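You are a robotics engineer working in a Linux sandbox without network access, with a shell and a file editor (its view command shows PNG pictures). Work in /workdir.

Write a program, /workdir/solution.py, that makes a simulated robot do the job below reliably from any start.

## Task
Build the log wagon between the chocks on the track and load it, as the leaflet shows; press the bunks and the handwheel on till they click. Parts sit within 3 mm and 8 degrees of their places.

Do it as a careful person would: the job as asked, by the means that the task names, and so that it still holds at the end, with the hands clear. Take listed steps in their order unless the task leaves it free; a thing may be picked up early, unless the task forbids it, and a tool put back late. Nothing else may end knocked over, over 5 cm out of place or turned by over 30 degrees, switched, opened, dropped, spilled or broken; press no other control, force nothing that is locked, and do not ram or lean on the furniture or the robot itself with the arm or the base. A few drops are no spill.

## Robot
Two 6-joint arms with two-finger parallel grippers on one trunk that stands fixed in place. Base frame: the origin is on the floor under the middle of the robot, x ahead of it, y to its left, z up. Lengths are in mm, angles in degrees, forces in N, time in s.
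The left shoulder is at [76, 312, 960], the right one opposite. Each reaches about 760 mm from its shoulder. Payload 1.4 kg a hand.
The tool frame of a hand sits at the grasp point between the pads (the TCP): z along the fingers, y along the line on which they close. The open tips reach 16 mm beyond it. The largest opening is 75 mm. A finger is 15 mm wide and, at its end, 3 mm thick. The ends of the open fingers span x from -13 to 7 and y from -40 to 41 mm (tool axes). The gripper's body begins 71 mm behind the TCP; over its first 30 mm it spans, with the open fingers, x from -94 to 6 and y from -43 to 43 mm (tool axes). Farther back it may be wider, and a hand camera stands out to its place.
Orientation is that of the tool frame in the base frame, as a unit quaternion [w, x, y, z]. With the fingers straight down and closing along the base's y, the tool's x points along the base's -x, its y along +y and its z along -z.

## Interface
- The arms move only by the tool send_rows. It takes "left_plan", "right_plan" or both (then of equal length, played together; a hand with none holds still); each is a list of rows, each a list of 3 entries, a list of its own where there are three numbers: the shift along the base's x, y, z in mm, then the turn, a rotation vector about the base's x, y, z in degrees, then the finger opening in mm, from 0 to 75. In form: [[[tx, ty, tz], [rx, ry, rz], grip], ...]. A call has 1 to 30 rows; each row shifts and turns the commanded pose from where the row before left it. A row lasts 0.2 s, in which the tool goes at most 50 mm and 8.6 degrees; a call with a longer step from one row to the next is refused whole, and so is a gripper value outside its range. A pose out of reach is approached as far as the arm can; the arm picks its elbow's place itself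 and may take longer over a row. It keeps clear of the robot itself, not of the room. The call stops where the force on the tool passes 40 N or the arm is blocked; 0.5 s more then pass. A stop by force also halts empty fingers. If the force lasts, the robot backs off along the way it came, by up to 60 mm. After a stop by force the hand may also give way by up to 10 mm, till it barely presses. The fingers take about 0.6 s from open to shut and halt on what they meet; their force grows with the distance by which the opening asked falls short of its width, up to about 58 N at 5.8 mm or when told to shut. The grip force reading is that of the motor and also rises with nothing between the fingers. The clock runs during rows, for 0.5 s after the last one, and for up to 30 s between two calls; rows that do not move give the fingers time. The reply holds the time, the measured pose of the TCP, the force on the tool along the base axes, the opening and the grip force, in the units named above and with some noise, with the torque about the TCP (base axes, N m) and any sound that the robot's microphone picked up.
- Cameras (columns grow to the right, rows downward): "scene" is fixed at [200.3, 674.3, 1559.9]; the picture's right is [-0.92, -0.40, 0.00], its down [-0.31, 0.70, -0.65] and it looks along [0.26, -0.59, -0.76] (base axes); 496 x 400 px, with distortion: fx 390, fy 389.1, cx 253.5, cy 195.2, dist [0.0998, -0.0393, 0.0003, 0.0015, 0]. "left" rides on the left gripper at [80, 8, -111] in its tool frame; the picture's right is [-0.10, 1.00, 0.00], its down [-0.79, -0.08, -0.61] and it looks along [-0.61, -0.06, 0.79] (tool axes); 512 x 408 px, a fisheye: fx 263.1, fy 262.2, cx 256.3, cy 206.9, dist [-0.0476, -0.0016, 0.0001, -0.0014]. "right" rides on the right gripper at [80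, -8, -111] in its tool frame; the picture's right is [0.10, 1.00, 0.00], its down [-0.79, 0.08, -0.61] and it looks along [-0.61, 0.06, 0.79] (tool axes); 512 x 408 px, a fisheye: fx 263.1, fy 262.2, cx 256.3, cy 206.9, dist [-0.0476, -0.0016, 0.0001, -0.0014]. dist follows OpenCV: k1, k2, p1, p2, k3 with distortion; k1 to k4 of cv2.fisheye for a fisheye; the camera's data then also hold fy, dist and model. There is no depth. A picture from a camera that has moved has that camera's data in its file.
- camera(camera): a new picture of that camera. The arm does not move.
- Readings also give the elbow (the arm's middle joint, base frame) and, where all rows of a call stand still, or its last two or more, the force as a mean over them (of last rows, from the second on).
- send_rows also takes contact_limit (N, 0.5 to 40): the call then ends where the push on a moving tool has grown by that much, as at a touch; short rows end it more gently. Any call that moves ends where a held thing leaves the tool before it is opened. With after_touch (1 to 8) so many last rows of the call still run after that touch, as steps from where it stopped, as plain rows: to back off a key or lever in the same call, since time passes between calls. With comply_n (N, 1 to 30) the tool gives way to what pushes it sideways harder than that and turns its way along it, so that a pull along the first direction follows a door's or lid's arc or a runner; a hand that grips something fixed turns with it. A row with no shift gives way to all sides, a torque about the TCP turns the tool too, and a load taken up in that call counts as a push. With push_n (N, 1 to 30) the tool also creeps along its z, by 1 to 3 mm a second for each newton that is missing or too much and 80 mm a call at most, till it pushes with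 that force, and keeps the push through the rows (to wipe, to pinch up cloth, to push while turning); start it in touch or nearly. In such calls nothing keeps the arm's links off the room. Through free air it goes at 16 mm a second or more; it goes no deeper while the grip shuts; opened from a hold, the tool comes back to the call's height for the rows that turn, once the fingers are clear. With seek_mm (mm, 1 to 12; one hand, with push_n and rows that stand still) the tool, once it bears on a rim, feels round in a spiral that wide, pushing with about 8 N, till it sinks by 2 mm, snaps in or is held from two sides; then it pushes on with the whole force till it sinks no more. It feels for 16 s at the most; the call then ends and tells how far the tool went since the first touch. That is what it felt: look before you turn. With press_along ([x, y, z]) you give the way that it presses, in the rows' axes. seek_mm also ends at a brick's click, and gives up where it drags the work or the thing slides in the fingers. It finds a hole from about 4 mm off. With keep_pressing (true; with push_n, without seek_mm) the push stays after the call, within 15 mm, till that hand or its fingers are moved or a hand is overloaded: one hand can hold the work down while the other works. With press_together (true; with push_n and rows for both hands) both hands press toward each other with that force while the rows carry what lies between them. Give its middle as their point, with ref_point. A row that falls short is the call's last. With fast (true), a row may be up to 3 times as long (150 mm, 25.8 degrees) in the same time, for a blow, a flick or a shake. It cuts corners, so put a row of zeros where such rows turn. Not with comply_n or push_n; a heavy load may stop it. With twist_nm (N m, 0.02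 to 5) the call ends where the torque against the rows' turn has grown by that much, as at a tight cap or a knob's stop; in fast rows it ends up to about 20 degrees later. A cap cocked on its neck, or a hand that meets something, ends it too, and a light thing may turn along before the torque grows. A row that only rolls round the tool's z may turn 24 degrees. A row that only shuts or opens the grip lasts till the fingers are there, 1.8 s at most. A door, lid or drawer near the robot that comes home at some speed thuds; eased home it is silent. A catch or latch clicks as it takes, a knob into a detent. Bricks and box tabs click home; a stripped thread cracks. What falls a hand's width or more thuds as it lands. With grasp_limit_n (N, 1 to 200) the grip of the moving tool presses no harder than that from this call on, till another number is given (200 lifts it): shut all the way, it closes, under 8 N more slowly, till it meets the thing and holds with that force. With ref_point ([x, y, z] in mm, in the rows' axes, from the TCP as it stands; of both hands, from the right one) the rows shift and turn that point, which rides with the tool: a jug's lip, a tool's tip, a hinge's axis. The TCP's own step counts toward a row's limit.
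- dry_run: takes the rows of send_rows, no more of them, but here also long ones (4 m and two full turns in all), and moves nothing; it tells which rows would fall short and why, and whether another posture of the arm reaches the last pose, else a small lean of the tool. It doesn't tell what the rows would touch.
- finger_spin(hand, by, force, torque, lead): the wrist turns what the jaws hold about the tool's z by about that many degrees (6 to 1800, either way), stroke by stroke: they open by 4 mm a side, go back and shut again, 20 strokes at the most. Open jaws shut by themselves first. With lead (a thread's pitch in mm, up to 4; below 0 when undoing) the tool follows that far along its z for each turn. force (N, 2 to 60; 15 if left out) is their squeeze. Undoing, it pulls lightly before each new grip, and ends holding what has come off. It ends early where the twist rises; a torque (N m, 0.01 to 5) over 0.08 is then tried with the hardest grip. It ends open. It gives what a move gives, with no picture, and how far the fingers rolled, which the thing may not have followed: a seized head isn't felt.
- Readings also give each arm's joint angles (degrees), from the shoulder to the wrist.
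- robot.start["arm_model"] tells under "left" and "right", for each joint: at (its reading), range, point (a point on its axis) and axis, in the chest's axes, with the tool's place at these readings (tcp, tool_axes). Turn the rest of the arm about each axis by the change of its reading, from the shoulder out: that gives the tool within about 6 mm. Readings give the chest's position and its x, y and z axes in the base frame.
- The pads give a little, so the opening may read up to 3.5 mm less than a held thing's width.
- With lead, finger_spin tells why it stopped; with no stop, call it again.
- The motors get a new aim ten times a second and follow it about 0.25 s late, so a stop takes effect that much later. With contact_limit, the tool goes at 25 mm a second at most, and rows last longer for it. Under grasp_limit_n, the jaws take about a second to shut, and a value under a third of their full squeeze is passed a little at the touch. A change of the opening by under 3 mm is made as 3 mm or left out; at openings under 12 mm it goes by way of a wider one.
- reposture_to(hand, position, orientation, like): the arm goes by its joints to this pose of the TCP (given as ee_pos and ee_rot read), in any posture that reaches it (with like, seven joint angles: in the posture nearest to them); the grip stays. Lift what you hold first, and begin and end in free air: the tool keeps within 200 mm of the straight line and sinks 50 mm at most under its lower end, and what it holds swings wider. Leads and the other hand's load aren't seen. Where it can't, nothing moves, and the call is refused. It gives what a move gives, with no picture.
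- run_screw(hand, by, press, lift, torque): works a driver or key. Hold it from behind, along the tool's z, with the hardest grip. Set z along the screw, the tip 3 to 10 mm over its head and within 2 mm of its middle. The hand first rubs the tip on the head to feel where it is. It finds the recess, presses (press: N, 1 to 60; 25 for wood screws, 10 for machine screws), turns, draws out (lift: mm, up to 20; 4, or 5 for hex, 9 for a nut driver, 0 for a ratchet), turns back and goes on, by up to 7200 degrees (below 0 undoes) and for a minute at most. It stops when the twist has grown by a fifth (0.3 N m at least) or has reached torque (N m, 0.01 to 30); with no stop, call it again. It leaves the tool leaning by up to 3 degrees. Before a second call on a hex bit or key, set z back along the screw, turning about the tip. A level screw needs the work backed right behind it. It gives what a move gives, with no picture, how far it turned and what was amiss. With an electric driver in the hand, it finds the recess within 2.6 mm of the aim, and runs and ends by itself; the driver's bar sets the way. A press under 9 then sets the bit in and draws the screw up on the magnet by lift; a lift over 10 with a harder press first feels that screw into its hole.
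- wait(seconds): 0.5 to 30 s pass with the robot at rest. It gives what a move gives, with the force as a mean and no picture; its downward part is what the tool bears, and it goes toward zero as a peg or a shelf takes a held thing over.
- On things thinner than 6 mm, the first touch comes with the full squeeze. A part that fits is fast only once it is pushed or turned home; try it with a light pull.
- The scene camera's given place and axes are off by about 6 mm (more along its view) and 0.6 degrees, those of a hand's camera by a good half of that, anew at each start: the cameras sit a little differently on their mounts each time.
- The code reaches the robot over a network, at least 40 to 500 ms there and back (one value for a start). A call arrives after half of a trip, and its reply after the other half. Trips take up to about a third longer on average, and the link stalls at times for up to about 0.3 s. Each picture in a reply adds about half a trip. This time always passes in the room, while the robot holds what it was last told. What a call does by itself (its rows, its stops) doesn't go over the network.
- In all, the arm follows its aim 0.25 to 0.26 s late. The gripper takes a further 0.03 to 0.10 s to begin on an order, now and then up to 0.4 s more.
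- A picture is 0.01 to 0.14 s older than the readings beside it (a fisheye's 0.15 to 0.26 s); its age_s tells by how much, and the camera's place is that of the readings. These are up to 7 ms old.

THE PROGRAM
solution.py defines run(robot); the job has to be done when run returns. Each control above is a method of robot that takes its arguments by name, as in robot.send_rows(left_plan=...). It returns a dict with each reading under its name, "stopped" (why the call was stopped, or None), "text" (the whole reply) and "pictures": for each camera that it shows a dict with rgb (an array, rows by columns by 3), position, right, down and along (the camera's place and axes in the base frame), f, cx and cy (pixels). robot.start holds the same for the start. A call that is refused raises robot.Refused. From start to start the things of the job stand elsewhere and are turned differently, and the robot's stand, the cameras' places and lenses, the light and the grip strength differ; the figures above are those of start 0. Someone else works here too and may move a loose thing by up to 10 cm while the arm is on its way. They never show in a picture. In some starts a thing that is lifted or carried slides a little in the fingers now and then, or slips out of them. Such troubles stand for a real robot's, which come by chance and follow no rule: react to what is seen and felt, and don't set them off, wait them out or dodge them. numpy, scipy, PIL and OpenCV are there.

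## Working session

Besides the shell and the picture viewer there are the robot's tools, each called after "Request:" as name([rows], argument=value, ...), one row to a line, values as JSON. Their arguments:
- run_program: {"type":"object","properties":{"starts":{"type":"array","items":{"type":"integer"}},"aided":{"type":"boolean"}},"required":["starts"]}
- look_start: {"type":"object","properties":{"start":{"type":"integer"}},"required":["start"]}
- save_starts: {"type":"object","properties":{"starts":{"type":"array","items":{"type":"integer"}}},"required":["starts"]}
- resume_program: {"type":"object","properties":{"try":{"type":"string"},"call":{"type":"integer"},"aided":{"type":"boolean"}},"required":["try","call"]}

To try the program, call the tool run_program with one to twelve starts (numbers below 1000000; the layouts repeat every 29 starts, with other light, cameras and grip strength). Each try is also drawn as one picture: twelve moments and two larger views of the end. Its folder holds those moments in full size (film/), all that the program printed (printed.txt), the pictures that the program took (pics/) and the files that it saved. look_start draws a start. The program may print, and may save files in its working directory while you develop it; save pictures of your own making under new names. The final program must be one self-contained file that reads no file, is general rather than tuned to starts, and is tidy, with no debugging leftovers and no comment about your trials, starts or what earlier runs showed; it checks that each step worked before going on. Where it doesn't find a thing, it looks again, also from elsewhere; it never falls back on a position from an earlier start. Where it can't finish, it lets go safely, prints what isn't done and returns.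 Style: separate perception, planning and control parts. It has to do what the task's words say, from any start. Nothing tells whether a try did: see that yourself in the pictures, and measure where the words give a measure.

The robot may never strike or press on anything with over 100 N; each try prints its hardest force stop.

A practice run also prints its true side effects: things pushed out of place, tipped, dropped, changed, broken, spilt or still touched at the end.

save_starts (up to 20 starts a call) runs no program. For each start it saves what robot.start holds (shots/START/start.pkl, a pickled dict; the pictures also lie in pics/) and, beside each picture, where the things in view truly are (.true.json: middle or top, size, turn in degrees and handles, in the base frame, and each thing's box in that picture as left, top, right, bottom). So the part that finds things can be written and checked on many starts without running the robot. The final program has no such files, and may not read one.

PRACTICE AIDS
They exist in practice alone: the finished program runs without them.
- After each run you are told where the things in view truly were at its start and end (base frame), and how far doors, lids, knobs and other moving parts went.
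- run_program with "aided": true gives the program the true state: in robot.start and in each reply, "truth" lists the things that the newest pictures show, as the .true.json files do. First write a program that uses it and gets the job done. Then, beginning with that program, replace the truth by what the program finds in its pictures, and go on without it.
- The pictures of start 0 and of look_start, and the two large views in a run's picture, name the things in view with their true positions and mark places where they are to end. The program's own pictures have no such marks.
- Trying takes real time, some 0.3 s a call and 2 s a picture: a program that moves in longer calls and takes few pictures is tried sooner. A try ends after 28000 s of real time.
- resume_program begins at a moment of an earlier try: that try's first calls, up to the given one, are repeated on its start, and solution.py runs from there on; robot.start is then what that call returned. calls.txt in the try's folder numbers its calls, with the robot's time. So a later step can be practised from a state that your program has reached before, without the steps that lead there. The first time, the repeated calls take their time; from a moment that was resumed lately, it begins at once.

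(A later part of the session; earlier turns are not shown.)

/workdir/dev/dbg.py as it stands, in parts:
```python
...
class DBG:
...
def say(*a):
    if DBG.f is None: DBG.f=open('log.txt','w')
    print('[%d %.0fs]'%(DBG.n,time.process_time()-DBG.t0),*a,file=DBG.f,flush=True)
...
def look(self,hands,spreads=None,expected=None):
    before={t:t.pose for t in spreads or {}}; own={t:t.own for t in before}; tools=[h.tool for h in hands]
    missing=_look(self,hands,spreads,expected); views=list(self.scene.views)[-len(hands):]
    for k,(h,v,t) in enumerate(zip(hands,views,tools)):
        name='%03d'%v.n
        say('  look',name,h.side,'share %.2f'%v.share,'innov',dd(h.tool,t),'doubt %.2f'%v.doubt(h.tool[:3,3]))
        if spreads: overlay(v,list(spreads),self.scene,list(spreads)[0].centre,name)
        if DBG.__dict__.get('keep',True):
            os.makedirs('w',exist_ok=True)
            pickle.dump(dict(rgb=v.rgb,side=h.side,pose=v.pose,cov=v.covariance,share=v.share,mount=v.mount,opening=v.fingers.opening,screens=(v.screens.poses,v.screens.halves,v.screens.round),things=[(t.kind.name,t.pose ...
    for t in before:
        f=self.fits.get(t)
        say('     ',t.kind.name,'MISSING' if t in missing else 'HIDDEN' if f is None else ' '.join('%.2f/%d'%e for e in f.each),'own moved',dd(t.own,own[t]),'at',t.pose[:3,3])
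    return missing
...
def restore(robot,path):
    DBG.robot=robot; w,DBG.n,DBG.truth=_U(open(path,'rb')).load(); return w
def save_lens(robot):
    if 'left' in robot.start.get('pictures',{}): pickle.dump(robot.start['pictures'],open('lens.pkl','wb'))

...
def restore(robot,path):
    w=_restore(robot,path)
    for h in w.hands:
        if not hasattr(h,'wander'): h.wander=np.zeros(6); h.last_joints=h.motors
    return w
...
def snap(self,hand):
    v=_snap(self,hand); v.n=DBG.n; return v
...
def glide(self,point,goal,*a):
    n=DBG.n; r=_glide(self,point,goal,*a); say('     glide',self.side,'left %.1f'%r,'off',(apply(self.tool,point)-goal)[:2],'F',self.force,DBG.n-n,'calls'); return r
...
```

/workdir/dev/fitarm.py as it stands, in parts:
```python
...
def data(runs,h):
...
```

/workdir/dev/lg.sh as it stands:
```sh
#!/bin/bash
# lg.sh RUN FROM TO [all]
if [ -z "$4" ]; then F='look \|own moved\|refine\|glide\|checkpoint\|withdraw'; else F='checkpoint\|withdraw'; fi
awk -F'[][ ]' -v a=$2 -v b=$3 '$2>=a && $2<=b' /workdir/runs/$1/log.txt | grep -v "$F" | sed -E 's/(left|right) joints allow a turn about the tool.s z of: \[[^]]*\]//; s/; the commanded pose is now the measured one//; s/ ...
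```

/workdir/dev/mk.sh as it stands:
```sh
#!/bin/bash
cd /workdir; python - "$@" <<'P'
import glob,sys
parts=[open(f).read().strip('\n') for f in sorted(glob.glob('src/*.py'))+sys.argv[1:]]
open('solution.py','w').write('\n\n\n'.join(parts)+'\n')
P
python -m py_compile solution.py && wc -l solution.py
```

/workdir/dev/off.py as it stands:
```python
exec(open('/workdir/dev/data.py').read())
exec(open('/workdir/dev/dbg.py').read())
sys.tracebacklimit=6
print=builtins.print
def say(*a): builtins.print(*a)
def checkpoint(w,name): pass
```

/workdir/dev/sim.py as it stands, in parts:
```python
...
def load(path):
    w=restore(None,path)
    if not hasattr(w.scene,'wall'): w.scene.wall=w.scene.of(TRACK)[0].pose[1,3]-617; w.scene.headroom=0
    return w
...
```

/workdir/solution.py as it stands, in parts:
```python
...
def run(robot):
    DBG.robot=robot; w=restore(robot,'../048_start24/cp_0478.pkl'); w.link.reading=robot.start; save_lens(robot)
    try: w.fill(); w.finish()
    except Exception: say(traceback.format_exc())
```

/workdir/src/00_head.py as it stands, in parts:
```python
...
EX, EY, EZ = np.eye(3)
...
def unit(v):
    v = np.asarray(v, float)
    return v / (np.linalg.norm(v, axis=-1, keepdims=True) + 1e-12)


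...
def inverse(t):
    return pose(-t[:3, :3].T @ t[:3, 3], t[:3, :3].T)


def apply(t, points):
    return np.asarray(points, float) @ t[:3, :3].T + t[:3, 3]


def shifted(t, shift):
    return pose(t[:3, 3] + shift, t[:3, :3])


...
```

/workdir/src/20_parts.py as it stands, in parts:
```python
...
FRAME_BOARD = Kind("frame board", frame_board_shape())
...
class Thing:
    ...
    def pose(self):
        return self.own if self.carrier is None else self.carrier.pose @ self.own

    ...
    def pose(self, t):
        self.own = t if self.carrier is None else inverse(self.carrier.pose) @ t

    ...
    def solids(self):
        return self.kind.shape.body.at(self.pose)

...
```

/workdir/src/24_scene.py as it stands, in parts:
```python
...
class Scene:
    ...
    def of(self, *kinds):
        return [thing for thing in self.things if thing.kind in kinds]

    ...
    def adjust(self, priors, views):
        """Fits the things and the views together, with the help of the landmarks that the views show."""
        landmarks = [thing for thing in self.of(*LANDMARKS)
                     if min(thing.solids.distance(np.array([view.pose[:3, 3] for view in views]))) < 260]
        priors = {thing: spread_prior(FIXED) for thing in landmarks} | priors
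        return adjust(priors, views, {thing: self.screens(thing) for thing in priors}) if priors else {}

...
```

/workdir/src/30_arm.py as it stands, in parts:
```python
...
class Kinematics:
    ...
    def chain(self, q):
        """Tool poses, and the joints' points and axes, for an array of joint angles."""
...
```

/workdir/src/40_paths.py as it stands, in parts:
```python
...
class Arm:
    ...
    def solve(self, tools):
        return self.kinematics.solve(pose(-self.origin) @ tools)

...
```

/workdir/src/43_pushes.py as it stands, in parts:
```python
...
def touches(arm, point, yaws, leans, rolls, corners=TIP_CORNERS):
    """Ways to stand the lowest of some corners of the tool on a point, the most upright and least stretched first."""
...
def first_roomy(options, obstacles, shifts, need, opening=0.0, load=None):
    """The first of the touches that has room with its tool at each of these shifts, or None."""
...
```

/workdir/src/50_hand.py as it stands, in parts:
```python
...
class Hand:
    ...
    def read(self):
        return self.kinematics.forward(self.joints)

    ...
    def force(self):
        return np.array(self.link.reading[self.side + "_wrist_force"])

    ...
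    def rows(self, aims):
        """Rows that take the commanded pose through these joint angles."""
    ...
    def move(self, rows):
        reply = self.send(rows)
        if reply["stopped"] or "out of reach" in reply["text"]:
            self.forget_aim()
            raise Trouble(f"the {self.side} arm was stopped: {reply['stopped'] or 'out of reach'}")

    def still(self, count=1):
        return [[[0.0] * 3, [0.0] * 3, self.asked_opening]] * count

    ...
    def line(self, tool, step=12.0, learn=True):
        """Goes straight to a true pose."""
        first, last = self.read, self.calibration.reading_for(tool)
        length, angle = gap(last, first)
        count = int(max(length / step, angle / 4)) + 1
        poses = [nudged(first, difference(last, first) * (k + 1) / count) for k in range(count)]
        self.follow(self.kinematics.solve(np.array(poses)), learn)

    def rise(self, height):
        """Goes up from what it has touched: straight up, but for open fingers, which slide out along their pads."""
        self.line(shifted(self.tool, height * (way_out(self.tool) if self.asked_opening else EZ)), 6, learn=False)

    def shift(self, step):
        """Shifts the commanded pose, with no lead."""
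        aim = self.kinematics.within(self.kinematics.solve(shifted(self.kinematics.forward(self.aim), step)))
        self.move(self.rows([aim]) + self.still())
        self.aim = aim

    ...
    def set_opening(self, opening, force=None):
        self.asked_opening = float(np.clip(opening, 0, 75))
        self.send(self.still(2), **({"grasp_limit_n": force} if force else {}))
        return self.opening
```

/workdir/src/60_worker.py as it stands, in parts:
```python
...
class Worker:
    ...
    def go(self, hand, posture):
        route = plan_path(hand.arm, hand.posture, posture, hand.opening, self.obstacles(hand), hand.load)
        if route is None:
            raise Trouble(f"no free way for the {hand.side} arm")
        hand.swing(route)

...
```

View /workdir/runs/049_start24/film.png

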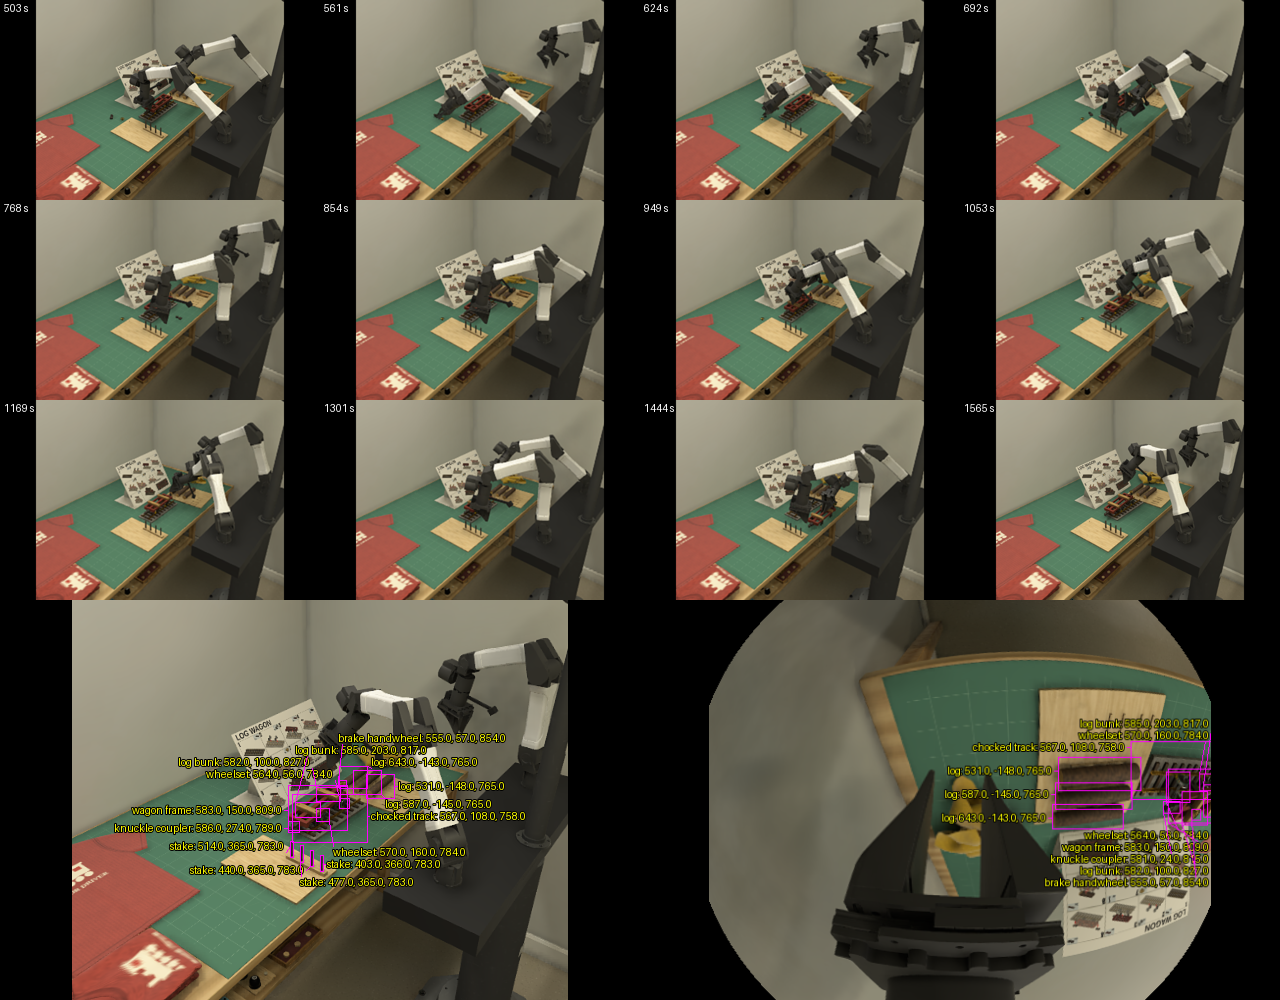

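```bash
cd /workdir && W=190 dev/lg.sh 049_start24 784 880 a | cut -c1-190 | head -120
```

```text
784 look 783 left share 0.85 innov [ 0.08 -0.45 0.63 -0.02 -0.11 -0.06] doubt 0.28
784 look 784 right share 0.79 innov [-0.03 0.04 -0.05 0.02 -0.01 0.02] doubt 0.55
784 handwheel 0.56/51 0.41/13 own moved [-0.08 -0.07 -0.01 -0.01 -0.11 0.06] at [580.58 49.61 841.17]
784 frame 0.66/314 0.68/344 own moved [ 0.11 -0.18 0.21 -0.13 0.11 0.1 ] at [603.88 149.34 774.74]
784 lower 2 [ 0.6 -0.59 2.89] 0.7 [-2.6 -0.2 3.2]
786 let_go [ 0.5 0.4 -2.8]
788 look 787 left share 0.00 innov [ 0.1 0.52 -0.38 -0.01 0.05 0.1 ] doubt 0.36
788 look 788 right share 0.82 innov [ 0.09 0.07 0.01 0.03 0. -0.02] doubt 0.53
788 handwheel 0.42/51 0.58/131 own moved [-0.05 -0.22 -1.98 -0.17 -0.74 0. ] at [579.34 50.25 839.32]
788 frame 0.68/399 0.67/336 own moved [-0.16 -0.07 -0.13 0.14 -0.19 -0.46] at [603.81 149.53 774.6 ]
788 run RESULT handwheel [ 0.54 -0.81 0.91] 0.1
792 look 792 right share 0.97 innov [ 0.74 -0.64 0.34 0.04 0.11 0.17] doubt 0.35
792 handwheel 0.63/118 own moved [-0.26 1.18 0.17 -0.37 0.2 0. ] at [580.38 50.47 839.47]
794 look 794 right share 0.97 innov [-0.4 -0.31 -0.61 -0.15 0.29 -0.12] doubt 0.28
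794 handwheel 0.57/90 own moved [ 0.42 -0.06 0.02 -0.05 -0.01 0. ] at [580.22 50.01 839.48]
799 glide right left -2.3 off [0.44 0.45] F [1.5 0.3 2.1] 5 calls
802 look 802 left share 0.98 innov [-0.42 -0.44 0.89 -0.43 -0.23 -0.33] doubt 0.29
802 frame 0.69/324 own moved [-0.31 0.43 -0.04 0.19 0.01 0.02] at [603.98 149.66 774.56]
804 look 804 left share 0.98 innov [ 0.66 0.1 -0.17 -0.01 0.07 0.17] doubt 0.25
804 frame 0.69/294 own moved [ 0.05 -0.03 -0.09 -0.02 0.01 -0.05] at [603.86 149.59 774.48]
808 glide left left 0.2 off [0.59 0.51] F [-0.4 1.6 5.3] 4 calls
809 press left (25,) 2 [-5.9 4.3 21.6]
810 press right (30,) 2 [ 0.7 -1.9 12.5]
811 press right (30,) 2 [-4.4 -9.3 29.3]
812 press right (30,) 2 [ -5.5 -10.2 30.1]
813 ease right [9. 5.8 5.8] [614.76 70.63 830.83]
815 ease left [ 2.3 -2.7 4.5] [617.59 189.86 843.87]
818 look 817 right share 0.96 innov [ 1.67 1.1 2.81 0.61 -0.37 0.14] doubt 0.31
818 look 818 left share 0.98 innov [-0.37 -2.37 -0.19 -0.21 0.02 -0.15] doubt 0.27
818 handwheel MISSING own moved [0. 0. 0. 0. 0. 0.] at [580.24 50.17 839.27]
818 frame MISSING own moved [0. 0. 0. 0. 0. 0.] at [603.86 149.59 774.48]
818 PRINT handwheel: the handwheel is not where it was
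822 look 822 left share 0.95 innov [ 0.83 -0.11 0.75 -0.02 -0.19 0.03] doubt 0.58
824 look 824 left share 0.96 innov [ 1. 0.72 0.86 -0.01 -0.14 0.13] doubt 0.53
826 look 826 left share 0.76 innov [ 0.17 0.07 -0.23 0.15 -0.07 -0.16] doubt 0.97
826 search [604.36 148.96 774.2 ]
829 look 829 left share 0.80 innov [ 0.42 0.67 0.41 0.07 -0.16 0.14] doubt 0.96
831 look 831 left share 0.92 innov [0.33 0.23 0.39 0.19 0.02 0.1 ] doubt 0.72
833 look 833 left share 0.00 innov [ 0.96 -0.02 -0.62 0.17 0.06 -0.1 ] doubt 0.94
836 look 836 right share 0.96 innov [ 0.08 -0.47 1.2 0.2 -0.27 0.03] doubt 0.49
838 look 838 right share 0.92 innov [-0.06 0.45 -0.73 -0.2 -0.02 0.28] doubt 0.50
840 look 840 right share 0.95 innov [ 0.34 -1.09 -0.47 -0.15 0.17 -0.22] doubt 0.57
840 search [578.56 50.49 839.36]
843 look 843 right share 0.96 innov [-0.31 1.22 -0.21 -0.02 -0.17 0.08] doubt 0.37
843 handwheel 0.59/117 own moved [-0.37 -0.7 0.07 0.08 -0.19 0.02] at [577.74 50.94 839.45]
845 look 845 right share 0.97 innov [-0.18 -0.54 0.47 -0.16 -0.05 0.01] doubt 0.30
845 handwheel 0.67/86 own moved [ 0.11 -0.04 -0.02 0. -0.05 0. ] at [577.6 50.92 839.45]
850 glide right left -0.0 off [0.24 0.3 ] F [ 0.2 -0.4 1.4] 5 calls
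853 look 853 left share 0.98 innov [-2.15 -3.1 0.38 -0.38 0.01 -0.33] doubt 0.28
853 frame 0.77/364 own moved [ 0.26 0.33 0.11 -0.03 0.17 0.17] at [604.38 149. 774.33]
855 look 855 left share 0.98 innov [ 1.91 2.81 0.42 0.11 -0.22 0.4 ] doubt 0.25
855 frame 0.74/334 own moved [ 0.26 -0.11 0.05 -0.17 0.19 0.02] at [604.09 148.72 774.37]
860 glide left left -0.0 off [2.4 2.3] F [4.5 2.7 6.1] 5 calls
861 press left (25,) 2 [-5.5 7.6 24.8]
862 press right (30,) 2 [-3.8 0. 16.5]
863 press right (30,) 2 [-10.5 -1.7 26.5]
864 >> send_rows {'push_n': 30, 'press_along': [0, 0, -1]} None / heard: snap
864 press right (30,) 3 [-8. -4.2 29.4]
865 ease right [10.7 7.4 4.9] [611.54 73.75 833.53]
866 >> send_rows {} None / heard: pop
867 ease left [-0.5 -4.4 5.7] [606.81 184.59 847.58]
868 >> send_rows {} None / heard: snap
870 look 869 right share 0.96 innov [ 0.34 4.37 0.38 0.44 -0.22 0.51] doubt 0.28
870 look 870 left share 0.98 innov [-0.57 0.02 -0.91 -0.1 0.04 -0.02] doubt 0.28
870 handwheel MISSING own moved [ 0. 0. 0. -0. 0. 0.] at [578.09 49.82 839.07]
870 frame MISSING own moved [0. 0. 0. 0. 0. 0.] at [604.09 148.72 774.37]
870 PRINT handwheel: the handwheel is not where it was
872 >> send_rows {} None / the right forearm leant on something, up to 9 N
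873 >> send_rows {} None / the right forearm leant on something, up to 6 N
874 look 874 left share 0.95 innov [ 1.08 1.59 0.65 -0.12 -0.1 0.39] doubt 0.54
875 >> send_rows {} None / the right forearm leant on something, up to 6 N
876 look 876 left share 0.96 innov [ 0.91 0.4 0.87 -0.18 -0.18 -0.01] doubt 0.50
877 >> send_rows {} None / the right forearm leant on something, up to 5 N
878 look 878 left share 0.85 innov [ 0.45 -0.51 0.11 0.18 -0.04 -0.23] doubt 1.05
878 FIND frame 1 3 views -> [] 1
878 refine frame [584.85 107.56 809.77] s0.59 p0.70 up 1.00 3 2.7s
878 FIND frame 1 3 views -> [array([584.85, 107.56, 809.77])] 5
878 search [584.87 107.43 774.27]
878 PLAN frame [584.85 107.56 809.77] left cost 13.8 take [-0.05 -0.91 -0.42] 30 put [ 0.03 -0.91 -0.42] 22 stage None 0.2s
879 >> send_rows {} None / the right forearm leant on something, up to 5 N
```

```bash
cd /workdir && grep -h -E "press (left|right)|seek_mm" runs/04[05]_start*/log.txt | cut -c1-200 | sed -E 's/^\[[0-9]+ [0-9]+s\] +//' | cut -c1-150 | head -60; cat > /tmp/main.py <<'E'
def run(robot):
    DBG.robot=robot; w=restore(robot,'../048_start24/cp_0478.pkl'); w.link.reading=robot.start; save_lens(robot)
    hand=w.left; arm=hand.arm; board=w.scene.of(FRAME_BOARD)[0]; data=[]
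    for point,leans,rolls,yaws in (((725,295,742),(45,),(0,),(0,)),((620,470,750),(35,),(50,),(25,))):
        t=first_roomy(touches(arm,np.array(point,float),yaws,leans,rolls),w.scene.room+w.scene.solids(),[4*EZ,12*EZ],0.5)
        say('REP',t is not None and arm.solve(t.tool))
        if t is None: continue
        hand.set_opening(0,200); w.go(hand,arm.solve(shifted(t.tool,18*EZ))); w.look([hand]); hand.line(shifted(t.tool,6*EZ),3); w.look([hand])
        hand.glide(t.tip,apply(t.tool,t.tip),1.3); a0=hand.aim.copy()
        inward=unit((arm.base-point)*[1,1,0])
        def rep(tag):
            r=w.link.reading; v=w.snap(hand); w.scene.adjust({},[v]); true=v.pose@inverse(v.mount)
            d=dict(tag=tag,aim=hand.aim.copy(),q=hand.motors,F=hand.force,T=np.array(r['left_torque']),true=true,cal=hand.tool,tip=t.tip); data.append(d)
            say('REP',tag,'F',d['F'],'T',d['T'],'aim-q',hand.aim-hand.motors,'true tip',apply(true,t.tip),'cal tip',apply(hand.tool,t.tip),'share %.2f'%v.share)
        rep('touch')
        for k in range(12):
            hand.shift(-4*EZ+1.6*inward); rep('down')
            if hand.force[2]>24: break
        path=np.linspace(hand.aim,a0,5)[1:]
        for a in path: hand.move(hand.rows([a])+hand.still()); hand.aim=a; rep('up')
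        hand.rise(25)
    pickle.dump(data,open('ident.pkl','wb'))
E
dev/mk.sh dev/dbg.py /tmp/main.py
```

```text
>> send_rows {'push_n': 25, 'press_along': [0, 0, -1], 'seek_mm': 3} None left joints allow a turn about the tool's z of: [150.0, -90.0] / the left to
press left (25,) 0 [-0.5  2.1  6. ]
press left (30,) 1 [-10.3   4.5  30.5]
>> send_rows {'push_n': 25, 'press_along': [0, 0, -1], 'seek_mm': 3} None right joints allow a turn about the tool's z of: [80.0, -100.0] / the right 
press right (25,) 1 [ 1.5  2.4 11.7]
press right (30,) 2 [-4.8 -1.1 28.1]
press left (25,) 2 [-1.1  8.2 25.2]
>> send_rows {'push_n': 25, 'press_along': [0, 0, -1], 'seek_mm': 3} stopped in row 3 (right hand): it sank and bears again, or is held from two sides
press right (25,) 3 [0.6 1.7 8.4]
>> send_rows {'push_n': 25, 'press_along': [0, 0, -1], 'seek_mm': 3} stopped in row 3 (left hand): it sank and bears again, or is held from two sides;
press left (25,) 1 [-4.4  1.   3.5]
>> send_rows {'push_n': 25, 'press_along': [0, 0, -1], 'seek_mm': 3} stopped in row 3 (right hand): it sank and bears again, or is held from two sides
press right (25,) 1 [-4.4 -3.   5.2]
press right (30,) 2 [-14.5  -5.8  28.9]
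press left (25,) 2 [-1.4  0.3 24.3]
>> send_rows {'push_n': 25, 'press_along': [0, 0, -1], 'seek_mm': 3} stopped in row 3 (right hand): it sank and bears again, or is held from two sides
press right (25,) 3 [-6.1 -3.   3.3]
>> send_rows {'push_n': 25, 'press_along': [0, 0, -1], 'seek_mm': 3} None left joints allow a turn about the tool's z of: [130.0, -110.0] / the left t
press left (25,) 0 [-3.2 -0.3  9.7]
press left (30,) 1 [-1.4  0.3 29.9]
>> send_rows {'push_n': 25, 'press_along': [0, 0, -1], 'seek_mm': 3} stopped in row 3 (left hand): it sank and bears again, or is held from two sides;
press left (25,) 2 [ 1.6 -0.4  5. ]
press left (25,) 2 [ 1.5  4.7 25.8]
>> send_rows {'push_n': 25, 'press_along': [0, 0, -1], 'seek_mm': 3} None right joints allow a turn about the tool's z of: [120.0, -120.0] / the right
press right (25,) 2 [ 1.1  0.6 12.1]
press right (30,) 2 [-3.2 -3.2 27.4]
press right (30,) 2 [-5.6 -3.2 31.5]
press left (25,) 2 [-0.7  6.1 25.5]
>> send_rows {'push_n': 25, 'press_along': [0, 0, -1], 'seek_mm': 3} None right joints allow a turn about the tool's z of: [120.0, -120.0] / the right
press right (25,) 2 [-3.8 -6.   7.9]
press right (30,) 2 [-3.2 -4.5 -1.2]
press right (30,) 2 [ 0.   1.  30.1]
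press left (25,) 2 [ 0.8 10.8 26. ]
>> send_rows {'push_n': 25, 'press_along': [0, 0, -1], 'seek_mm': 3} None right joints allow a turn about the tool's z of: [120.0, -120.0] / the right
press right (25,) 2 [-0.2  0.6 10.5]
press right (30,) 2 [-0.6  1.  29.9]
press right (30,) 2 [-3.4 -2.  28.9]
press left (25,) 2 [-1.   6.3 25.7]
>> send_rows {'push_n': 25, 'press_along': [0, 0, -1], 'seek_mm': 3} None right joints allow a turn about the tool's z of: [30.0, -10.0] / the right t
press right (25,) 2 [ 0.3  0.7 12.5]
press right (30,) 2 [-0.7 -1.3 29.9]
press right (30,) 2 [-2.  -3.2 29.7]
press left (25,) 2 [ 1.5  4.1 26.5]
>> send_rows {'push_n': 25, 'press_along': [0, 0, -1], 'seek_mm': 3} None right joints allow a turn about the tool's z of: [40.0, -20.0] / the right t
press right (25,) 2 [-4.2 -5.5  8.5]
press right (30,) 2 [-4.  -2.5 28.1]
press right (30,) 2 [-4.  -3.2 30.8]
press left (25,) 2 [-0.3  1.9 25.4]
>> send_rows {'push_n': 25, 'press_along': [0, 0, -1], 'seek_mm': 3} None right joints allow a turn about the tool's z of: [30.0, -10.0] / the right t
press right (25,) 2 [ 2.3 -0.5 13.3]
press right (30,) 2 [-0.8 -3.4 29.3]
press right (30,) 2 [-1.7 -3.5 29.6]
press left (25,) 2 [ 0.5  5.4 25.7]
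>> send_rows {'push_n': 25, 'press_along': [0, 0, -1], 'seek_mm': 3} stopped in row 3 (right hand): it sank and bears again, or is held from two sides
press right (25,) 2 [-1.4 -0.4  7. ]
press right (30,) 2 [-5.5 -2.5 27.6]
press right (30,) 2 [-6.2 -3.2 30.1]
>> send_rows {'push_n': 25, 'press_along': [0, 0, -1], 'seek_mm': 3} stopped in row 3 (right hand): it sank and bears again, or is held from two sides
press right (25,) 1 [2.2 3.3 7.6]
>> send_rows {'push_n': 25, 'press_along': [0, 0, -1], 'seek_mm': 3} None right joints allow a turn about the tool's z of: [90.0, -30.0] / the right t
3095 solution.py
```

Request:
resume_program(try="048_start24", call=478)

```text
start 24: the program ran to its end; ended at 797 s after 43 calls; force stops 0; side effects: none; picture: runs/050_start24/film.png
truly, at the start (base frame, mm): wheelset middle [417.0, -25.0, 764.0], turned -129.0 degrees; wheelset middle [447.0, -132.0, 768.0], turned -86.0 degrees; wagon frame middle [526.0, 453.0, 785.0], turned 0.0 degrees; knuckle coupler middle [557.0, 365.0, 756.0], turned -90.0 degrees; knuckle coupler middle [776.0, 391.0, 748.0], turned -51.0 degrees; stake middle [403.0, 366.0, 783.0], turned -90.0 degrees; stake middle [440.0, 365.0, 783.0], turned -90.0 degrees; stake middle [477.0, 365.0, 783.0], turned -90.0 degrees; stake middle [514.0, 365.0, 783.0], turned -90.0 degrees; log middle [644.0, -132.0, 765.0], turned -86.0 degrees; log middle [588.0, -136.0, 765.0], turned -86.0 degrees; log middle [532.0, -140.0, 765.0], turned -86.0 degrees; log bunk middle [451.0, -186.0, 757.0], turned -86.0 degrees; log bunk middle [454.0, -234.0, 757.0], turned -86.0 degrees; brake handwheel middle [702.0, 370.0, 748.0], turned -144.0 degrees; wheel and log board middle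 [530.0, -140.0, 748.0], turned -86.0 degrees
truly, at the end (base frame, mm): wheelset middle [585.0, 202.0, 784.0], turned -89.0 degrees; wheelset middle [586.0, 98.0, 784.0], turned -89.0 degrees; wagon frame middle [585.0, 150.0, 810.0], turned -89.0 degrees; knuckle coupler middle [582.0, 276.0, 803.0], turned 92.0 degrees; knuckle coupler middle [432.0, 141.0, 748.0], turned 0.0 degrees; stake middle [403.0, 366.0, 783.0], turned -90.0 degrees; stake middle [440.0, 365.0, 783.0], turned -178.0 degrees; stake middle [477.0, 365.0, 783.0], turned -90.0 degrees; stake middle [514.0, 365.0, 783.0], turned -90.0 degrees; log middle [644.0, -132.0, 765.0], turned -86.0 degrees; log middle [588.0, -136.0, 765.0], turned -86.0 degrees; log middle [532.0, -140.0, 765.0], turned -86.0 degrees; log bunk middle [451.0, -186.0, 757.0], turned -86.0 degrees; log bunk middle [454.0, -234.0, 757.0], turned -86.0 degrees; brake handwheel middle [702.0, 370.0, 748.0], turned -144.0 degrees; wagon frame board middle [525.0, 413.0, 752.0], turned -90.0 degrees
```

```bash
cd /workdir && grep -E "REP|>>" runs/050_start24/log.txt | cut -c1-230 | sed -E 's/ +/ /g'; cat > /tmp/p5.py <<'E'
import sys; sys.argv=['x']
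exec(open('/workdir/dev/sim.py').read())
print=builtins.print
w=load('runs/048_start24/cp_0478.pkl'); K=w.left.kinematics
D=pickle.load(open('runs/050_start24/ident.pkl','rb'))
X=[];Y=[]
for d in D:
    tool,pts,ax=K.chain(d['q']); tau=np.array([ax[j]@(np.cross((tool[:3,3]-pts[j])/1000,d['F'])+d['T']) for j in range(6)])
    X.append(tau); Y.append(d['aim']-d['q'])
    print(d['tag'],'tau',tau,'e',d['aim']-d['q'],'struct',K.solve(pose(-w.left.arm.origin)@d['true'])-K.solve(pose(-w.left.arm.origin)@d['cal']))
X=np.array(X);Y=np.array(Y)
for j in range(6): p=np.polyfit(X[:,j],Y[:,j],1); print(j,p,'res',np.std(Y[:,j]-np.polyval(p,X[:,j])),'kp',57.3/p[0])
E
python3 /tmp/p5.py 2>&1 | tail -45 | cut -c1-200| sed -E 's/ +/ /g'
```

```text
[478 0s] REP False
[478 0s] REP [ -9.64 65.08 59.47 24.78 107.77 -22.75]
[492 1s] REP touch F [ 1.6 -1.6 4. ] T [-0.04 0.01 0.03] aim-q [-0.05 0.18 0.35 0.13 -0.52 -0.35] true tip [622.38 471.54 750.71] cal tip [621.12 472.36 749.18] share 0.94
[494 1s] REP down F [ 2.7 -2.6 8. ] T [-0.01 0.02 -0.02] aim-q [-0.13 0.41 0.36 0.51 -1.08 -0.15] true tip [623.19 472.69 750.62] cal tip [621.24 474.19 748.72] share 0.95
[496 1s] REP down F [ 1.2 -2.5 9.1] T [-0.04 0. 0.04] aim-q [-0.15 0.44 0.78 0.59 -1.44 -0.07] true tip [623.85 473.6 750.53] cal tip [622.06 475.45 748.03] share 0.93
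[498 1s] REP down F [ 0. -3.8 11.9] T [-0.01 -0.04 0. ] aim-q [-0.23 0.61 0.76 1.06 -2. 0.15] true tip [624.68 474.65 750.39] cal tip [622.25 476.95 746.99] share 0.94
[500 1s] REP down F [-0.7 -3.2 14.4] T [-0.04 -0.04 0.03] aim-q [-0.24 0.79 0.89 1.26 -2.34 0.21] true tip [625.37 475.43 750.31] cal tip [622.58 477.64 746.21] share 0.94
[502 1s] REP down F [-3.5 -5.3 16.4] T [ 0.02 -0.06 0.02] aim-q [-0.34 1.04 0.71 1.88 -3.03 0.49] true tip [625.95 476.24 750.32] cal tip [622.89 478.61 745.59] share 0.93
[504 1s] REP down F [-4.3 -4.7 18. ] T [ 0. -0.05 0. ] aim-q [-0.34 1.13 1.04 2.03 -3.34 0.72] true tip [626.84 477.26 750.45] cal tip [623.89 479.63 745.23] share 0.93
[506 1s] REP down F [-4.6 -6.3 20.6] T [ 0.01 -0.06 0.02] aim-q [-0.37 1.3 1.02 2.63 -3.86 0.91] true tip [628.1 478.61 750.24] cal tip [624.54 480.87 744.2 ] share 0.93
[508 2s] REP down F [-5. -5.3 22. ] T [ 0.03 -0.09 -0.02] aim-q [-0.43 1.45 1. 3.32 -4.51 1.14] true tip [629.02 479.67 750.31] cal tip [625.46 482.14 743.6 ] share 0.92
[510 2s] REP down F [-5.4 -6.7 23.8] T [ 0.04 -0.1 -0.02] aim-q [-0.41 1.65 1.01 3.93 -4.86 1.36] true tip [630.11 480.87 750.41] cal tip [626.61 483.47 743.29] share 0.94
[512 2s] REP down F [-6.7 -6.3 25.4] T [ 0.03 -0.09 -0.02] aim-q [-0.39 1.7 1.14 4.7 -5.46 1.58] true tip [632.37 483.21 750.27] cal tip [628.44 485.62 743.8 ] share 0.95
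[514 2s] REP up F [-5.6 -3.7 15.5] T [ 0.13 -0.11 0.02] aim-q [-0.29 1.15 0.78 4.82 -4.75 1.48] true tip [632.47 483.29 750.33] cal tip [629.62 484.36 745.69] share 0.94
[516 2s] REP up F [-3.7 -0.5 9.2] T [ 0.14 -0.04 0. ] aim-q [-0.07 0.61 0.76 4.29 -3.43 1.48] true tip [632.4 483.19 750.57] cal tip [630.85 482.22 747.6 ] share 0.95
[518 2s] REP up F [-3.4 0.9 5.1] T [ 0.12 -0.07 -0.02] aim-q [-0.03 0.32 0.41 3.39 -2.02 1.08] true tip [630.56 481.36 750.88] cal tip [629.73 478.77 749.47] share 0.95
[520 2s] REP up F [-3.8 0.5 1.6] T [ 0.08 -0.07 -0.05] aim-q [-0.03 -0.03 0.28 1.59 -1.02 0.54] true tip [625.82 476.48 751. ] cal tip [625.36 475.36 751.23] share 0.94
touch tau [ 1.11 -2.43 -1.61 -0.56 -0.09 0.01] e [-0.05 0.18 0.35 0.13 -0.52 -0.35] struct [ 0.16 -0.04 -0.16 0.01 0.17 -0.08]
down tau [ 1.9 -4.81 -3.13 -1.05 -0.03 -0.1 ] e [-0.13 0.41 0.36 0.51 -1.08 -0.15] struct [ 0.26 -0.11 -0.02 -0.25 0.28 -0.09]
down tau [ 1.53 -5.14 -3.04 -0.85 0.15 -0.06] e [-0.15 0.44 0.78 0.59 -1.44 -0.07] struct [ 0.32 -0.25 0.15 -0.31 0.34 -0.2 ]
down tau [ 2.08 -6.44 -3.52 -0.83 0.24 -0.09] e [-0.23 0.61 0.76 1.06 -2. 0.15] struct [ 0.42 -0.34 0.26 -0.52 0.52 -0.19]
down tau [ 1.61 -7.7 -4.11 -0.92 0.53 -0.14] e [-0.24 0.79 0.89 1.26 -2.34 0.21] struct [ 0.44 -0.3 0.02 -0.32 0.59 -0.21]
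down tau [ 2.29 -8.19 -3.79 -0.5 0.62 -0.12] e [-0.34 1.04 0.71 1.88 -3.03 0.49] struct [ 0.45 -0.41 0.13 -0.43 0.54 -0.24]
down tau [ 1.84 -8.93 -4.07 -0.51 0.85 -0.2 ] e [-0.34 1.13 1.04 2.03 -3.34 0.72] struct [ 0.46 -0.45 0.11 -0.35 0.64 -0.13]
down tau [ 2.65 -10.27 -4.72 -0.68 0.87 -0.19] e [-0.37 1.3 1.02 2.63 -3.86 0.91] struct [ 0.49 -0.47 0.06 -0.43 0.73 -0.21]
down tau [ 2.07 -11.05 -5.14 -0.86 1.16 -0.3 ] e [-0.43 1.45 1. 3.32 -4.51 1.14] struct [ 0.48 -0.6 0.14 -0.41 0.63 -0.24]
down tau [ 2.77 -11.95 -5.54 -0.97 1.14 -0.3 ] e [-0.41 1.65 1.01 3.93 -4.86 1.36] struct [ 0.49 -0.71 0.3 -0.53 0.61 -0.3 ]
down tau [ 2.32 -12.61 -5.68 -0.95 1.43 -0.37] e [-0.39 1.7 1.14 4.7 -5.46 1.58] struct [ 0.52 -0.48 0.08 -0.58 0.75 -0.32]
up tau [ 1.04 -7.49 -3.1 -0.31 1.08 -0.22] e [-0.29 1.15 0.78 4.82 -4.75 1.48] struct [ 0.33 -0.36 0.18 -0.65 0.62 -0.28]
up tau [-0.38 -4.43 -1.81 -0.11 0.92 -0.23] e [-0.07 0.61 0.76 4.29 -3.43 1.48] struct [ 0.09 -0.2 0.13 -0.53 0.52 -0.24]
up tau [-1.07 -2.28 -0.71 0.15 0.76 -0.17] e [-0.03 0.32 0.41 3.39 -2.02 1.08] struct [-0.1 -0.01 0.02 -0.48 0.47 -0.06]
up tau [-0.87 -0.23 0.55 0.58 0.44 -0.08] e [-0.03 -0.03 0.28 1.59 -1.02 0.54] struct [-0.05 0.02 0.18 -0.49 0.19 -0.02]
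0 [-0.1 -0.1] res 0.08289508005375187 kp -587.2057346290121
1 [-0.14 -0.14] res 0.11486607534378503 kp -402.075483475144
2 [-0.14 0.3 ] res 0.1370076943024216 kp -418.39615669780164
3 [0.52 2.7 ] res 1.5119526932742349 kp 111.20231313952016
4 [-3.21 -0.76] res 0.5138955002950096 kp -17.869430408963442
5 [-5.54 -0.24] res 0.2937422729727393 kp -10.348066355671554
```

```bash
cd /workdir && cat > /tmp/main.py <<'E'
def run(robot):
    DBG.robot=robot; w=restore(robot,'../048_start24/cp_0478.pkl'); w.link.reading=robot.start; save_lens(robot)
    hand=w.left; arm=hand.arm; K=hand.kinematics; data=[]
    C=np.array([0.14,0.14,0.14,4.5,4.5,4.5])+np.array([0.06,0.05,0.05,0.4,0.5,0.5])
    for point,leans,rolls,yaws in (((620,548,742),(40,),(0,),(0,)),((620,548,742),(35,),(50,),(20,)),((620,470,750),(35,),(50,),(25,))):
        t=first_roomy(touches(arm,np.array(point,float),yaws,leans,rolls),w.scene.room+w.scene.solids(),[4*EZ,12*EZ],0.5)
        say('REP',t is not None and arm.solve(t.tool))
        if t is None: continue
        hand.set_opening(0,200); w.go(hand,arm.solve(shifted(t.tool,18*EZ))); w.look([hand]); hand.line(shifted(t.tool,6*EZ),3); w.look([hand])
        hand.glide(t.tip,apply(t.tool,t.tip),1.3); a0=hand.aim.copy(); q0=hand.motors
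        tool,pts,ax=K.chain(q0); lever=np.cross(ax,apply(tool,t.tip)-pts)/1000
        def rep(tag):
            r=w.link.reading; v=w.snap(hand); w.scene.adjust({},[v]); true=v.pose@inverse(v.mount)
            d=dict(tag=tag,aim=hand.aim.copy(),q=hand.motors,F=hand.force,T=np.array(r['left_torque']),true=true,cal=hand.tool,tip=t.tip); data.append(d)
            say('REP',tag,'F',d['F'],'T',d['T'],'aim-q',hand.aim-hand.motors,'q-q0',hand.motors-q0,'true tip',apply(true,t.tip),'%.2f'%v.share)
        rep('touch')
        try:
            for f in (4,8,12,16,20,24,20,16,12,8,4,0):
                a=a0-C*f*lever[:,2]; hand.move(hand.rows([(a+hand.aim)/2,a])+hand.still()); hand.aim=a; rep('f%d'%f)
        except Trouble as e: say('REP',e)
        hand.rise(25)
    pickle.dump(data,open('ident.pkl','wb'))
E
dev/mk.sh dev/dbg.py /tmp/main.py
```

```text
3095 solution.py
```

Request:
resume_program(try="048_start24", call=478)

```text
start 24: the program ran to its end; ended at 861 s after 116 calls; force stops 0; side effects: none; picture: runs/051_start24/film.png
truly, at the start (base frame, mm): wheelset middle [417.0, -25.0, 764.0], turned -129.0 degrees; wheelset middle [447.0, -132.0, 768.0], turned -86.0 degrees; wagon frame middle [526.0, 453.0, 785.0], turned 0.0 degrees; knuckle coupler middle [557.0, 365.0, 756.0], turned -90.0 degrees; knuckle coupler middle [776.0, 391.0, 748.0], turned -51.0 degrees; stake middle [403.0, 366.0, 783.0], turned -90.0 degrees; stake middle [440.0, 365.0, 783.0], turned -90.0 degrees; stake middle [477.0, 365.0, 783.0], turned -90.0 degrees; stake middle [514.0, 365.0, 783.0], turned -90.0 degrees; log middle [644.0, -132.0, 765.0], turned -86.0 degrees; log middle [588.0, -136.0, 765.0], turned -86.0 degrees; log middle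 [532.0, -140.0, 765.0], turned -86.0 degrees; log bunk middle [451.0, -186.0, 757.0], turned -86.0 degrees; log bunk middle [454.0, -234.0, 757.0], turned -86.0 degrees; brake handwheel middle [702.0, 370.0, 748.0], turned -144.0 degrees; wheel and log board middle [530.0, -140.0, 748.0], turned -86.0 degrees
truly, at the end (base frame, mm): wheelset middle [585.0, 202.0, 784.0], turned -89.0 degrees; wheelset middle [586.0, 98.0, 784.0], turned -89.0 degrees; wagon frame middle [585.0, 150.0, 810.0], turned -89.0 degrees; knuckle coupler middle [582.0, 276.0, 803.0], turned 92.0 degrees; knuckle coupler middle [432.0, 141.0, 748.0], turned 0.0 degrees; stake middle [403.0, 366.0, 783.0], turned -90.0 degrees; stake middle [440.0, 365.0, 783.0], turned -178.0 degrees; stake middle [477.0, 365.0, 783.0], turned -90.0 degrees; stake middle [514.0, 365.0, 783.0], turned -90.0 degrees; log middle [644.0, -132.0, 765.0], turned -86.0 degrees; log middle [588.0, -136.0, 765.0], turned -86.0 degrees; log middle [532.0, -140.0, 765.0], turned -86.0 degrees; log bunk middle [451.0, -186.0, 757.0], turned -86.0 degrees; log bunk middle [454.0, -234.0, 757.0], turned -86.0 degrees; brake handwheel middle [702.0, 370.0, 748.0], turned -144.0 degrees; wagon frame board middle [526.0, 413.0, 752.0], turned -90.0 degrees
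```

```bash
cd /workdir && grep -E "REP|>>" runs/051_start24/log.txt | cut -c1-260 | sed -E 's/ +/ /g; s/^\[[0-9]+ [0-9]+s\] REP//'
```

```text
 [-23.82 63.35 65.82 10.81 90. 0.01]
 touch F [-2. -1.8 3.2] T [-0.01 0.03 0.04] aim-q [-0.02 0.32 0.51 -0.69 0.19 -0.35] q-q0 [0. 0. 0. 0. 0. 0.] true tip [620.56 548.08 742.37] 0.94
 f4 F [-6.5 -2.2 9.6] T [ 0.03 -0.1 0. ] aim-q [-0.03 0.74 0.41 1.91 0.09 -0.43] q-q0 [ 0.02 0.02 0.36 -0.37 0.04 0.12] true tip [620.56 548.07 742.34] 0.94
 f8 F [-0.5 -0.9 14.7] T [-0.03 -0.11 0. ] aim-q [-0.14 1.24 0.21 4.53 -0.03 -0.47] q-q0 [ 0.13 -0.04 0.82 -0.77 0.11 0.21] true tip [620.53 548.02 742.33] 0.94
 f12 F [-2.5 -2. 18.4] T [ 0.02 -0.13 -0.02] aim-q [-0.03 1.51 0.68 6.2 0.06 -0.46] q-q0 [ 0.02 0.12 0.61 -0.21 -0.03 0.24] true tip [620.55 547.99 742.31] 0.95
 f16 F [-3. -1.2 23. ] T [ 0.06 -0.18 0.02] aim-q [-0.06 1.74 1. 7.92 0.04 -0.53] q-q0 [ 0.04 0.34 0.55 0.3 -0.07 0.36] true tip [620.53 547.99 742.3 ] 0.95
 f20 F [-2.6 -1.5 25.2] T [ 0.04 -0.22 0.05] aim-q [-0.05 2.03 1.38 9.69 -0.01 -0.46] q-q0 [ 0.04 0.49 0.42 0.76 -0.08 0.33] true tip [613.64 545.05 732.96] 0.00
 f24 F [ 0.1 0.2 24.8] T [ 0.05 -0.26 -0.05] aim-q [-0.02 2.19 1.24 12.08 0.07 -0.4 ] q-q0 [ 0.01 0.76 0.82 0.59 -0.2 0.32] true tip [611.25 543.44 728.18] 0.00
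 f20 F [-4.6 -2.1 24.6] T [ 0.07 -0.29 -0.01] aim-q [-0.07 2.08 1.22 9.81 0.02 -0.36] q-q0 [ 0.05 0.43 0.59 0.64 -0.1 0.24] true tip [613.23 544.29 731.99] 0.00
 f16 F [-3.4 -1.4 20.8] T [ 0.03 -0.17 -0.04] aim-q [-0.1 1.8 0.91 7.98 -0.06 -0.42] q-q0 [0.09 0.28 0.63 0.24 0.03 0.25] true tip [620.54 547.98 742.29] 0.94
 f12 F [-5.4 -2.5 17.9] T [ 0.03 -0.15 -0.03] aim-q [-0.06 1.29 1.23 5.66 -0.02 -0.47] q-q0 [0.05 0.34 0.06 0.33 0.04 0.25] true tip [620.55 547.97 742.29] 0.95
 f8 F [-3.8 -1.5 13.8] T [ 0.05 -0.13 0. ] aim-q [-0.1 1.08 0.69 3.94 0.06 -0.43] q-q0 [ 0.08 0.11 0.34 -0.17 0.03 0.17] true tip [620.56 547.99 742.31] 0.95
 f4 F [-7. -3.4 7.9] T [-0.03 -0.07 0.01] aim-q [-0.11 0.63 0.7 1.62 0.02 -0.48] q-q0 [ 0.09 0.12 0.07 -0.08 0.12 0.17] true tip [620.57 548.01 742.32] 0.95
 f0 F [-1.2 -1.2 7.1] T [-0.06 -0.01 -0.03] aim-q [-0.12 0.45 0.05 -0.08 0.11 -0.33] q-q0 [ 0.11 -0.13 0.46 -0.61 0.09 -0.02] true tip [620.57 547.97 742.33] 0.95
 [-17.45 72.21 47.13 28.54 104.75 -27.9 ]
 touch F [ 0.8 -0.2 1.5] T [-0.07 0.01 0.02] aim-q [ 0.04 0.53 -0.38 0.67 0.61 -0.22] q-q0 [0. 0. 0. 0. 0. 0.] true tip [621.25 548.31 743.32] 0.95
 f4 F [1.4 0.6 7. ] T [ 0.01 -0.04 -0.01] aim-q [-0.09 0.54 0.12 2.33 -1.49 0.32] q-q0 [ 0.13 0.42 -0.26 -0.07 0.86 -0.1 ] true tip [621.25 548.26 742.68] 0.96
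 f8 F [-0.9 -1. 8.6] T [0.06 0. 0.03] aim-q [-0.13 0.69 0.78 3.46 -2.61 0.74] q-q0 [ 0.17 0.72 -0.67 0.38 0.74 -0.08] true tip [621.27 548.26 742.68] 0.95
 f12 F [ 0.8 -0.3 15. ] T [ 0.05 -0.05 -0.01] aim-q [-0.17 1.14 0.74 5.14 -3.81 1.11] q-q0 [ 0.21 0.7 -0.39 0.28 0.72 -0.01] true tip [621.27 548.25 742.63] 0.96
 f16 F [-0.4 -0.4 18.3] T [ 0.05 -0.1 -0.01] aim-q [-0.1 1.42 1.1 6.21 -4.99 1.5 ] q-q0 [ 0.14 0.86 -0.5 0.79 0.66 0.04] true tip [621.27 548.25 742.6 ] 0.95
 f20 F [-0.2 -1.2 20.7] T [ 0.19 -0.12 0.04] aim-q [-0.06 1.67 1.43 7.43 -6.05 1.86] q-q0 [ 0.1 1.06 -0.58 1.16 0.49 0.12] true tip [614.97 546.57 734.65] 0.00
 f24 F [ 0.5 -1.1 25.7] T [ 0.22 -0.15 0.1 ] aim-q [-0.05 2.29 0.85 9.52 -7.2 2.38] q-q0 [0.09 0.87 0.25 0.66 0.4 0.03] true tip [613.21 545.77 731.39] 0.00
 f20 F [-1.7 -1.4 22.1] T [ 0.22 -0.13 0.07] aim-q [-0.05 1.89 0.8 7.89 -6.14 1.9 ] q-q0 [0.09 0.83 0.05 0.7 0.58 0.08] true tip [614.16 546.1 732.85] 0.00
 f16 F [ 0.4 -0.5 19.7] T [ 0.1 -0.12 0.02] aim-q [-0.07 1.64 0.63 6.59 -4.9 1.64] q-q0 [ 0.12 0.64 -0.03 0.42 0.57 -0.1 ] true tip [621.15 548.17 742.73] 0.90
 f12 F [-4.3 -2.4 15. ] T [ 0.09 -0.12 0.01] aim-q [-0.06 1.13 0.73 5.2 -3.76 1.21] q-q0 [ 0.1 0.72 -0.37 0.22 0.66 -0.11] true tip [621.26 548.21 742.66] 0.95
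 f8 F [ 2.9 -0.9 12.1] T [ 0.05 -0.04 0.01] aim-q [-0.05 0.63 0.91 3.3 -2.62 0.81] q-q0 [ 0.09 0.77 -0.8 0.54 0.75 -0.16] true tip [621.26 548.24 742.68] 0.96
 f4 F [ 1. -1.6 6.2] T [ 0.08 -0.03 0.02] aim-q [-0. 0.29 0.66 1.89 -1.36 0.45] q-q0 [ 0.05 0.68 -0.79 0.37 0.73 -0.23] true tip [621.27 548.24 742.7 ] 0.96
 f0 F [2.3 0.3 3.4] T [ 0. -0.02 -0.01] aim-q [-0.03 0.38 -0.51 1.12 -0.47 0.03] q-q0 [ 0.08 0.15 0.13 -0.45 1.08 -0.25] true tip [621.28 548.25 742.69] 0.95
 [ -9.64 65.07 59.48 24.78 107.77 -22.75]
 touch F [-5.5 -1.5 5.2] T [-0.03 -0.01 -0.05] aim-q [-0.02 0.46 0.06 0.21 -0.21 0.46] q-q0 [0. 0. 0. 0. 0. 0.] true tip [621. 470.57 750.72] 0.95
 f4 F [-3. -0.1 8.3] T [ 0.02 0.02 -0.04] aim-q [ 0.04 0.49 0.91 1.15 -1.58 0.7 ] q-q0 [-0.07 0.39 -0.62 0.5 0. 0.22] true tip [621.49 470.82 750.69] 0.94
 f8 F [ 0.8 -1. 15.2] T [ 0.03 -0.06 -0.01] aim-q [ 0.02 1. 0.5 3.24 -3.3 1.11] q-q0 [-0.04 0.3 0.03 -0.16 0.35 0.26] true tip [621.46 470.78 750.58] 0.93
 f12 F [-0.4 -1.1 18. ] T [ 0.06 -0.11 -0.01] aim-q [-0.05 1.45 0.39 4.98 -4.68 1.62] q-q0 [ 0.03 0.26 0.37 -0.46 0.35 0.2 ] true tip [621.48 470.8 750.55] 0.93
 f16 F [-1.7 -1. 21.5] T [ 0.08 -0.1 0.02] aim-q [-0.07 1.46 1.18 5.46 -5.93 1.99] q-q0 [ 0.05 0.67 -0.19 0.49 0.24 0.29] true tip [621.4 470.75 750.58] 0.93
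 f20 F [-3.5 -0.7 24.1] T [ 0.18 -0.15 0.01] aim-q [ 0. 1.81 1.15 6.83 -7.3 2.31] q-q0 [-0.03 0.73 0.07 0.56 0.23 0.42] true tip [614.91 470.08 741.97] 0.00
 f24 F [ 0.7 0.5 25.9] T [ 0.22 -0.18 0.03] aim-q [-0.02 1.92 1.47 7.96 -8.55 2.84] q-q0 [-0. 1.04 -0.01 0.86 0.11 0.34] true tip [612.84 470.7 738.02] 0.00
 f20 F [-2.6 -1.5 24.3] T [ 0.17 -0.16 0.02] aim-q [ 0.01 1.68 1.45 6.51 -7.18 2.37] q-q0 [-0.03 0.87 -0.22 0.88 0.11 0.36] true tip [614.45 469.79 740.92] 0.00
 f16 F [-2.8 -0.6 22. ] T [ 0.08 -0.17 0. ] aim-q [-0.01 1.42 1.4 5.3 -5.91 2.04] q-q0 [-0.01 0.71 -0.41 0.66 0.21 0.24] true tip [621.43 470.68 750.65] 0.93
 f12 F [-4.2 -0.7 16.9] T [ 0.12 -0.08 -0.02] aim-q [-0.04 1.14 1.04 4.37 -4.65 1.57] q-q0 [ 0.02 0.57 -0.29 0.15 0.32 0.25] true tip [621.47 470.69 750.7 ] 0.95
 f8 F [-0.4 -1.1 14.7] T [ 0.01 -0.04 -0.05] aim-q [-0.1 0.53 1.36 2.56 -3.68 1.04] q-q0 [ 0.08 0.76 -0.83 0.52 0.73 0.33] true tip [621.51 470.68 750.71] 0.93
 f4 F [-5.5 -2.4 9.2] T [ 0.09 -0.02 -0.01] aim-q [-0.04 0.24 1.19 1.13 -2.35 0.71] q-q0 [ 0.01 0.64 -0.9 0.52 0.78 0.2 ] true tip [621.68 470.79 750.71] 0.94
 f0 F [-3.7 -1.9 4.4] T [0.06 0. 0. ] aim-q [-0.05 -0.02 0.82 0.1 -1.13 0.25] q-q0 [ 0.03 0.48 -0.77 0.12 0.92 0.21] true tip [621.94 470.94 751.04] 0.94
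```

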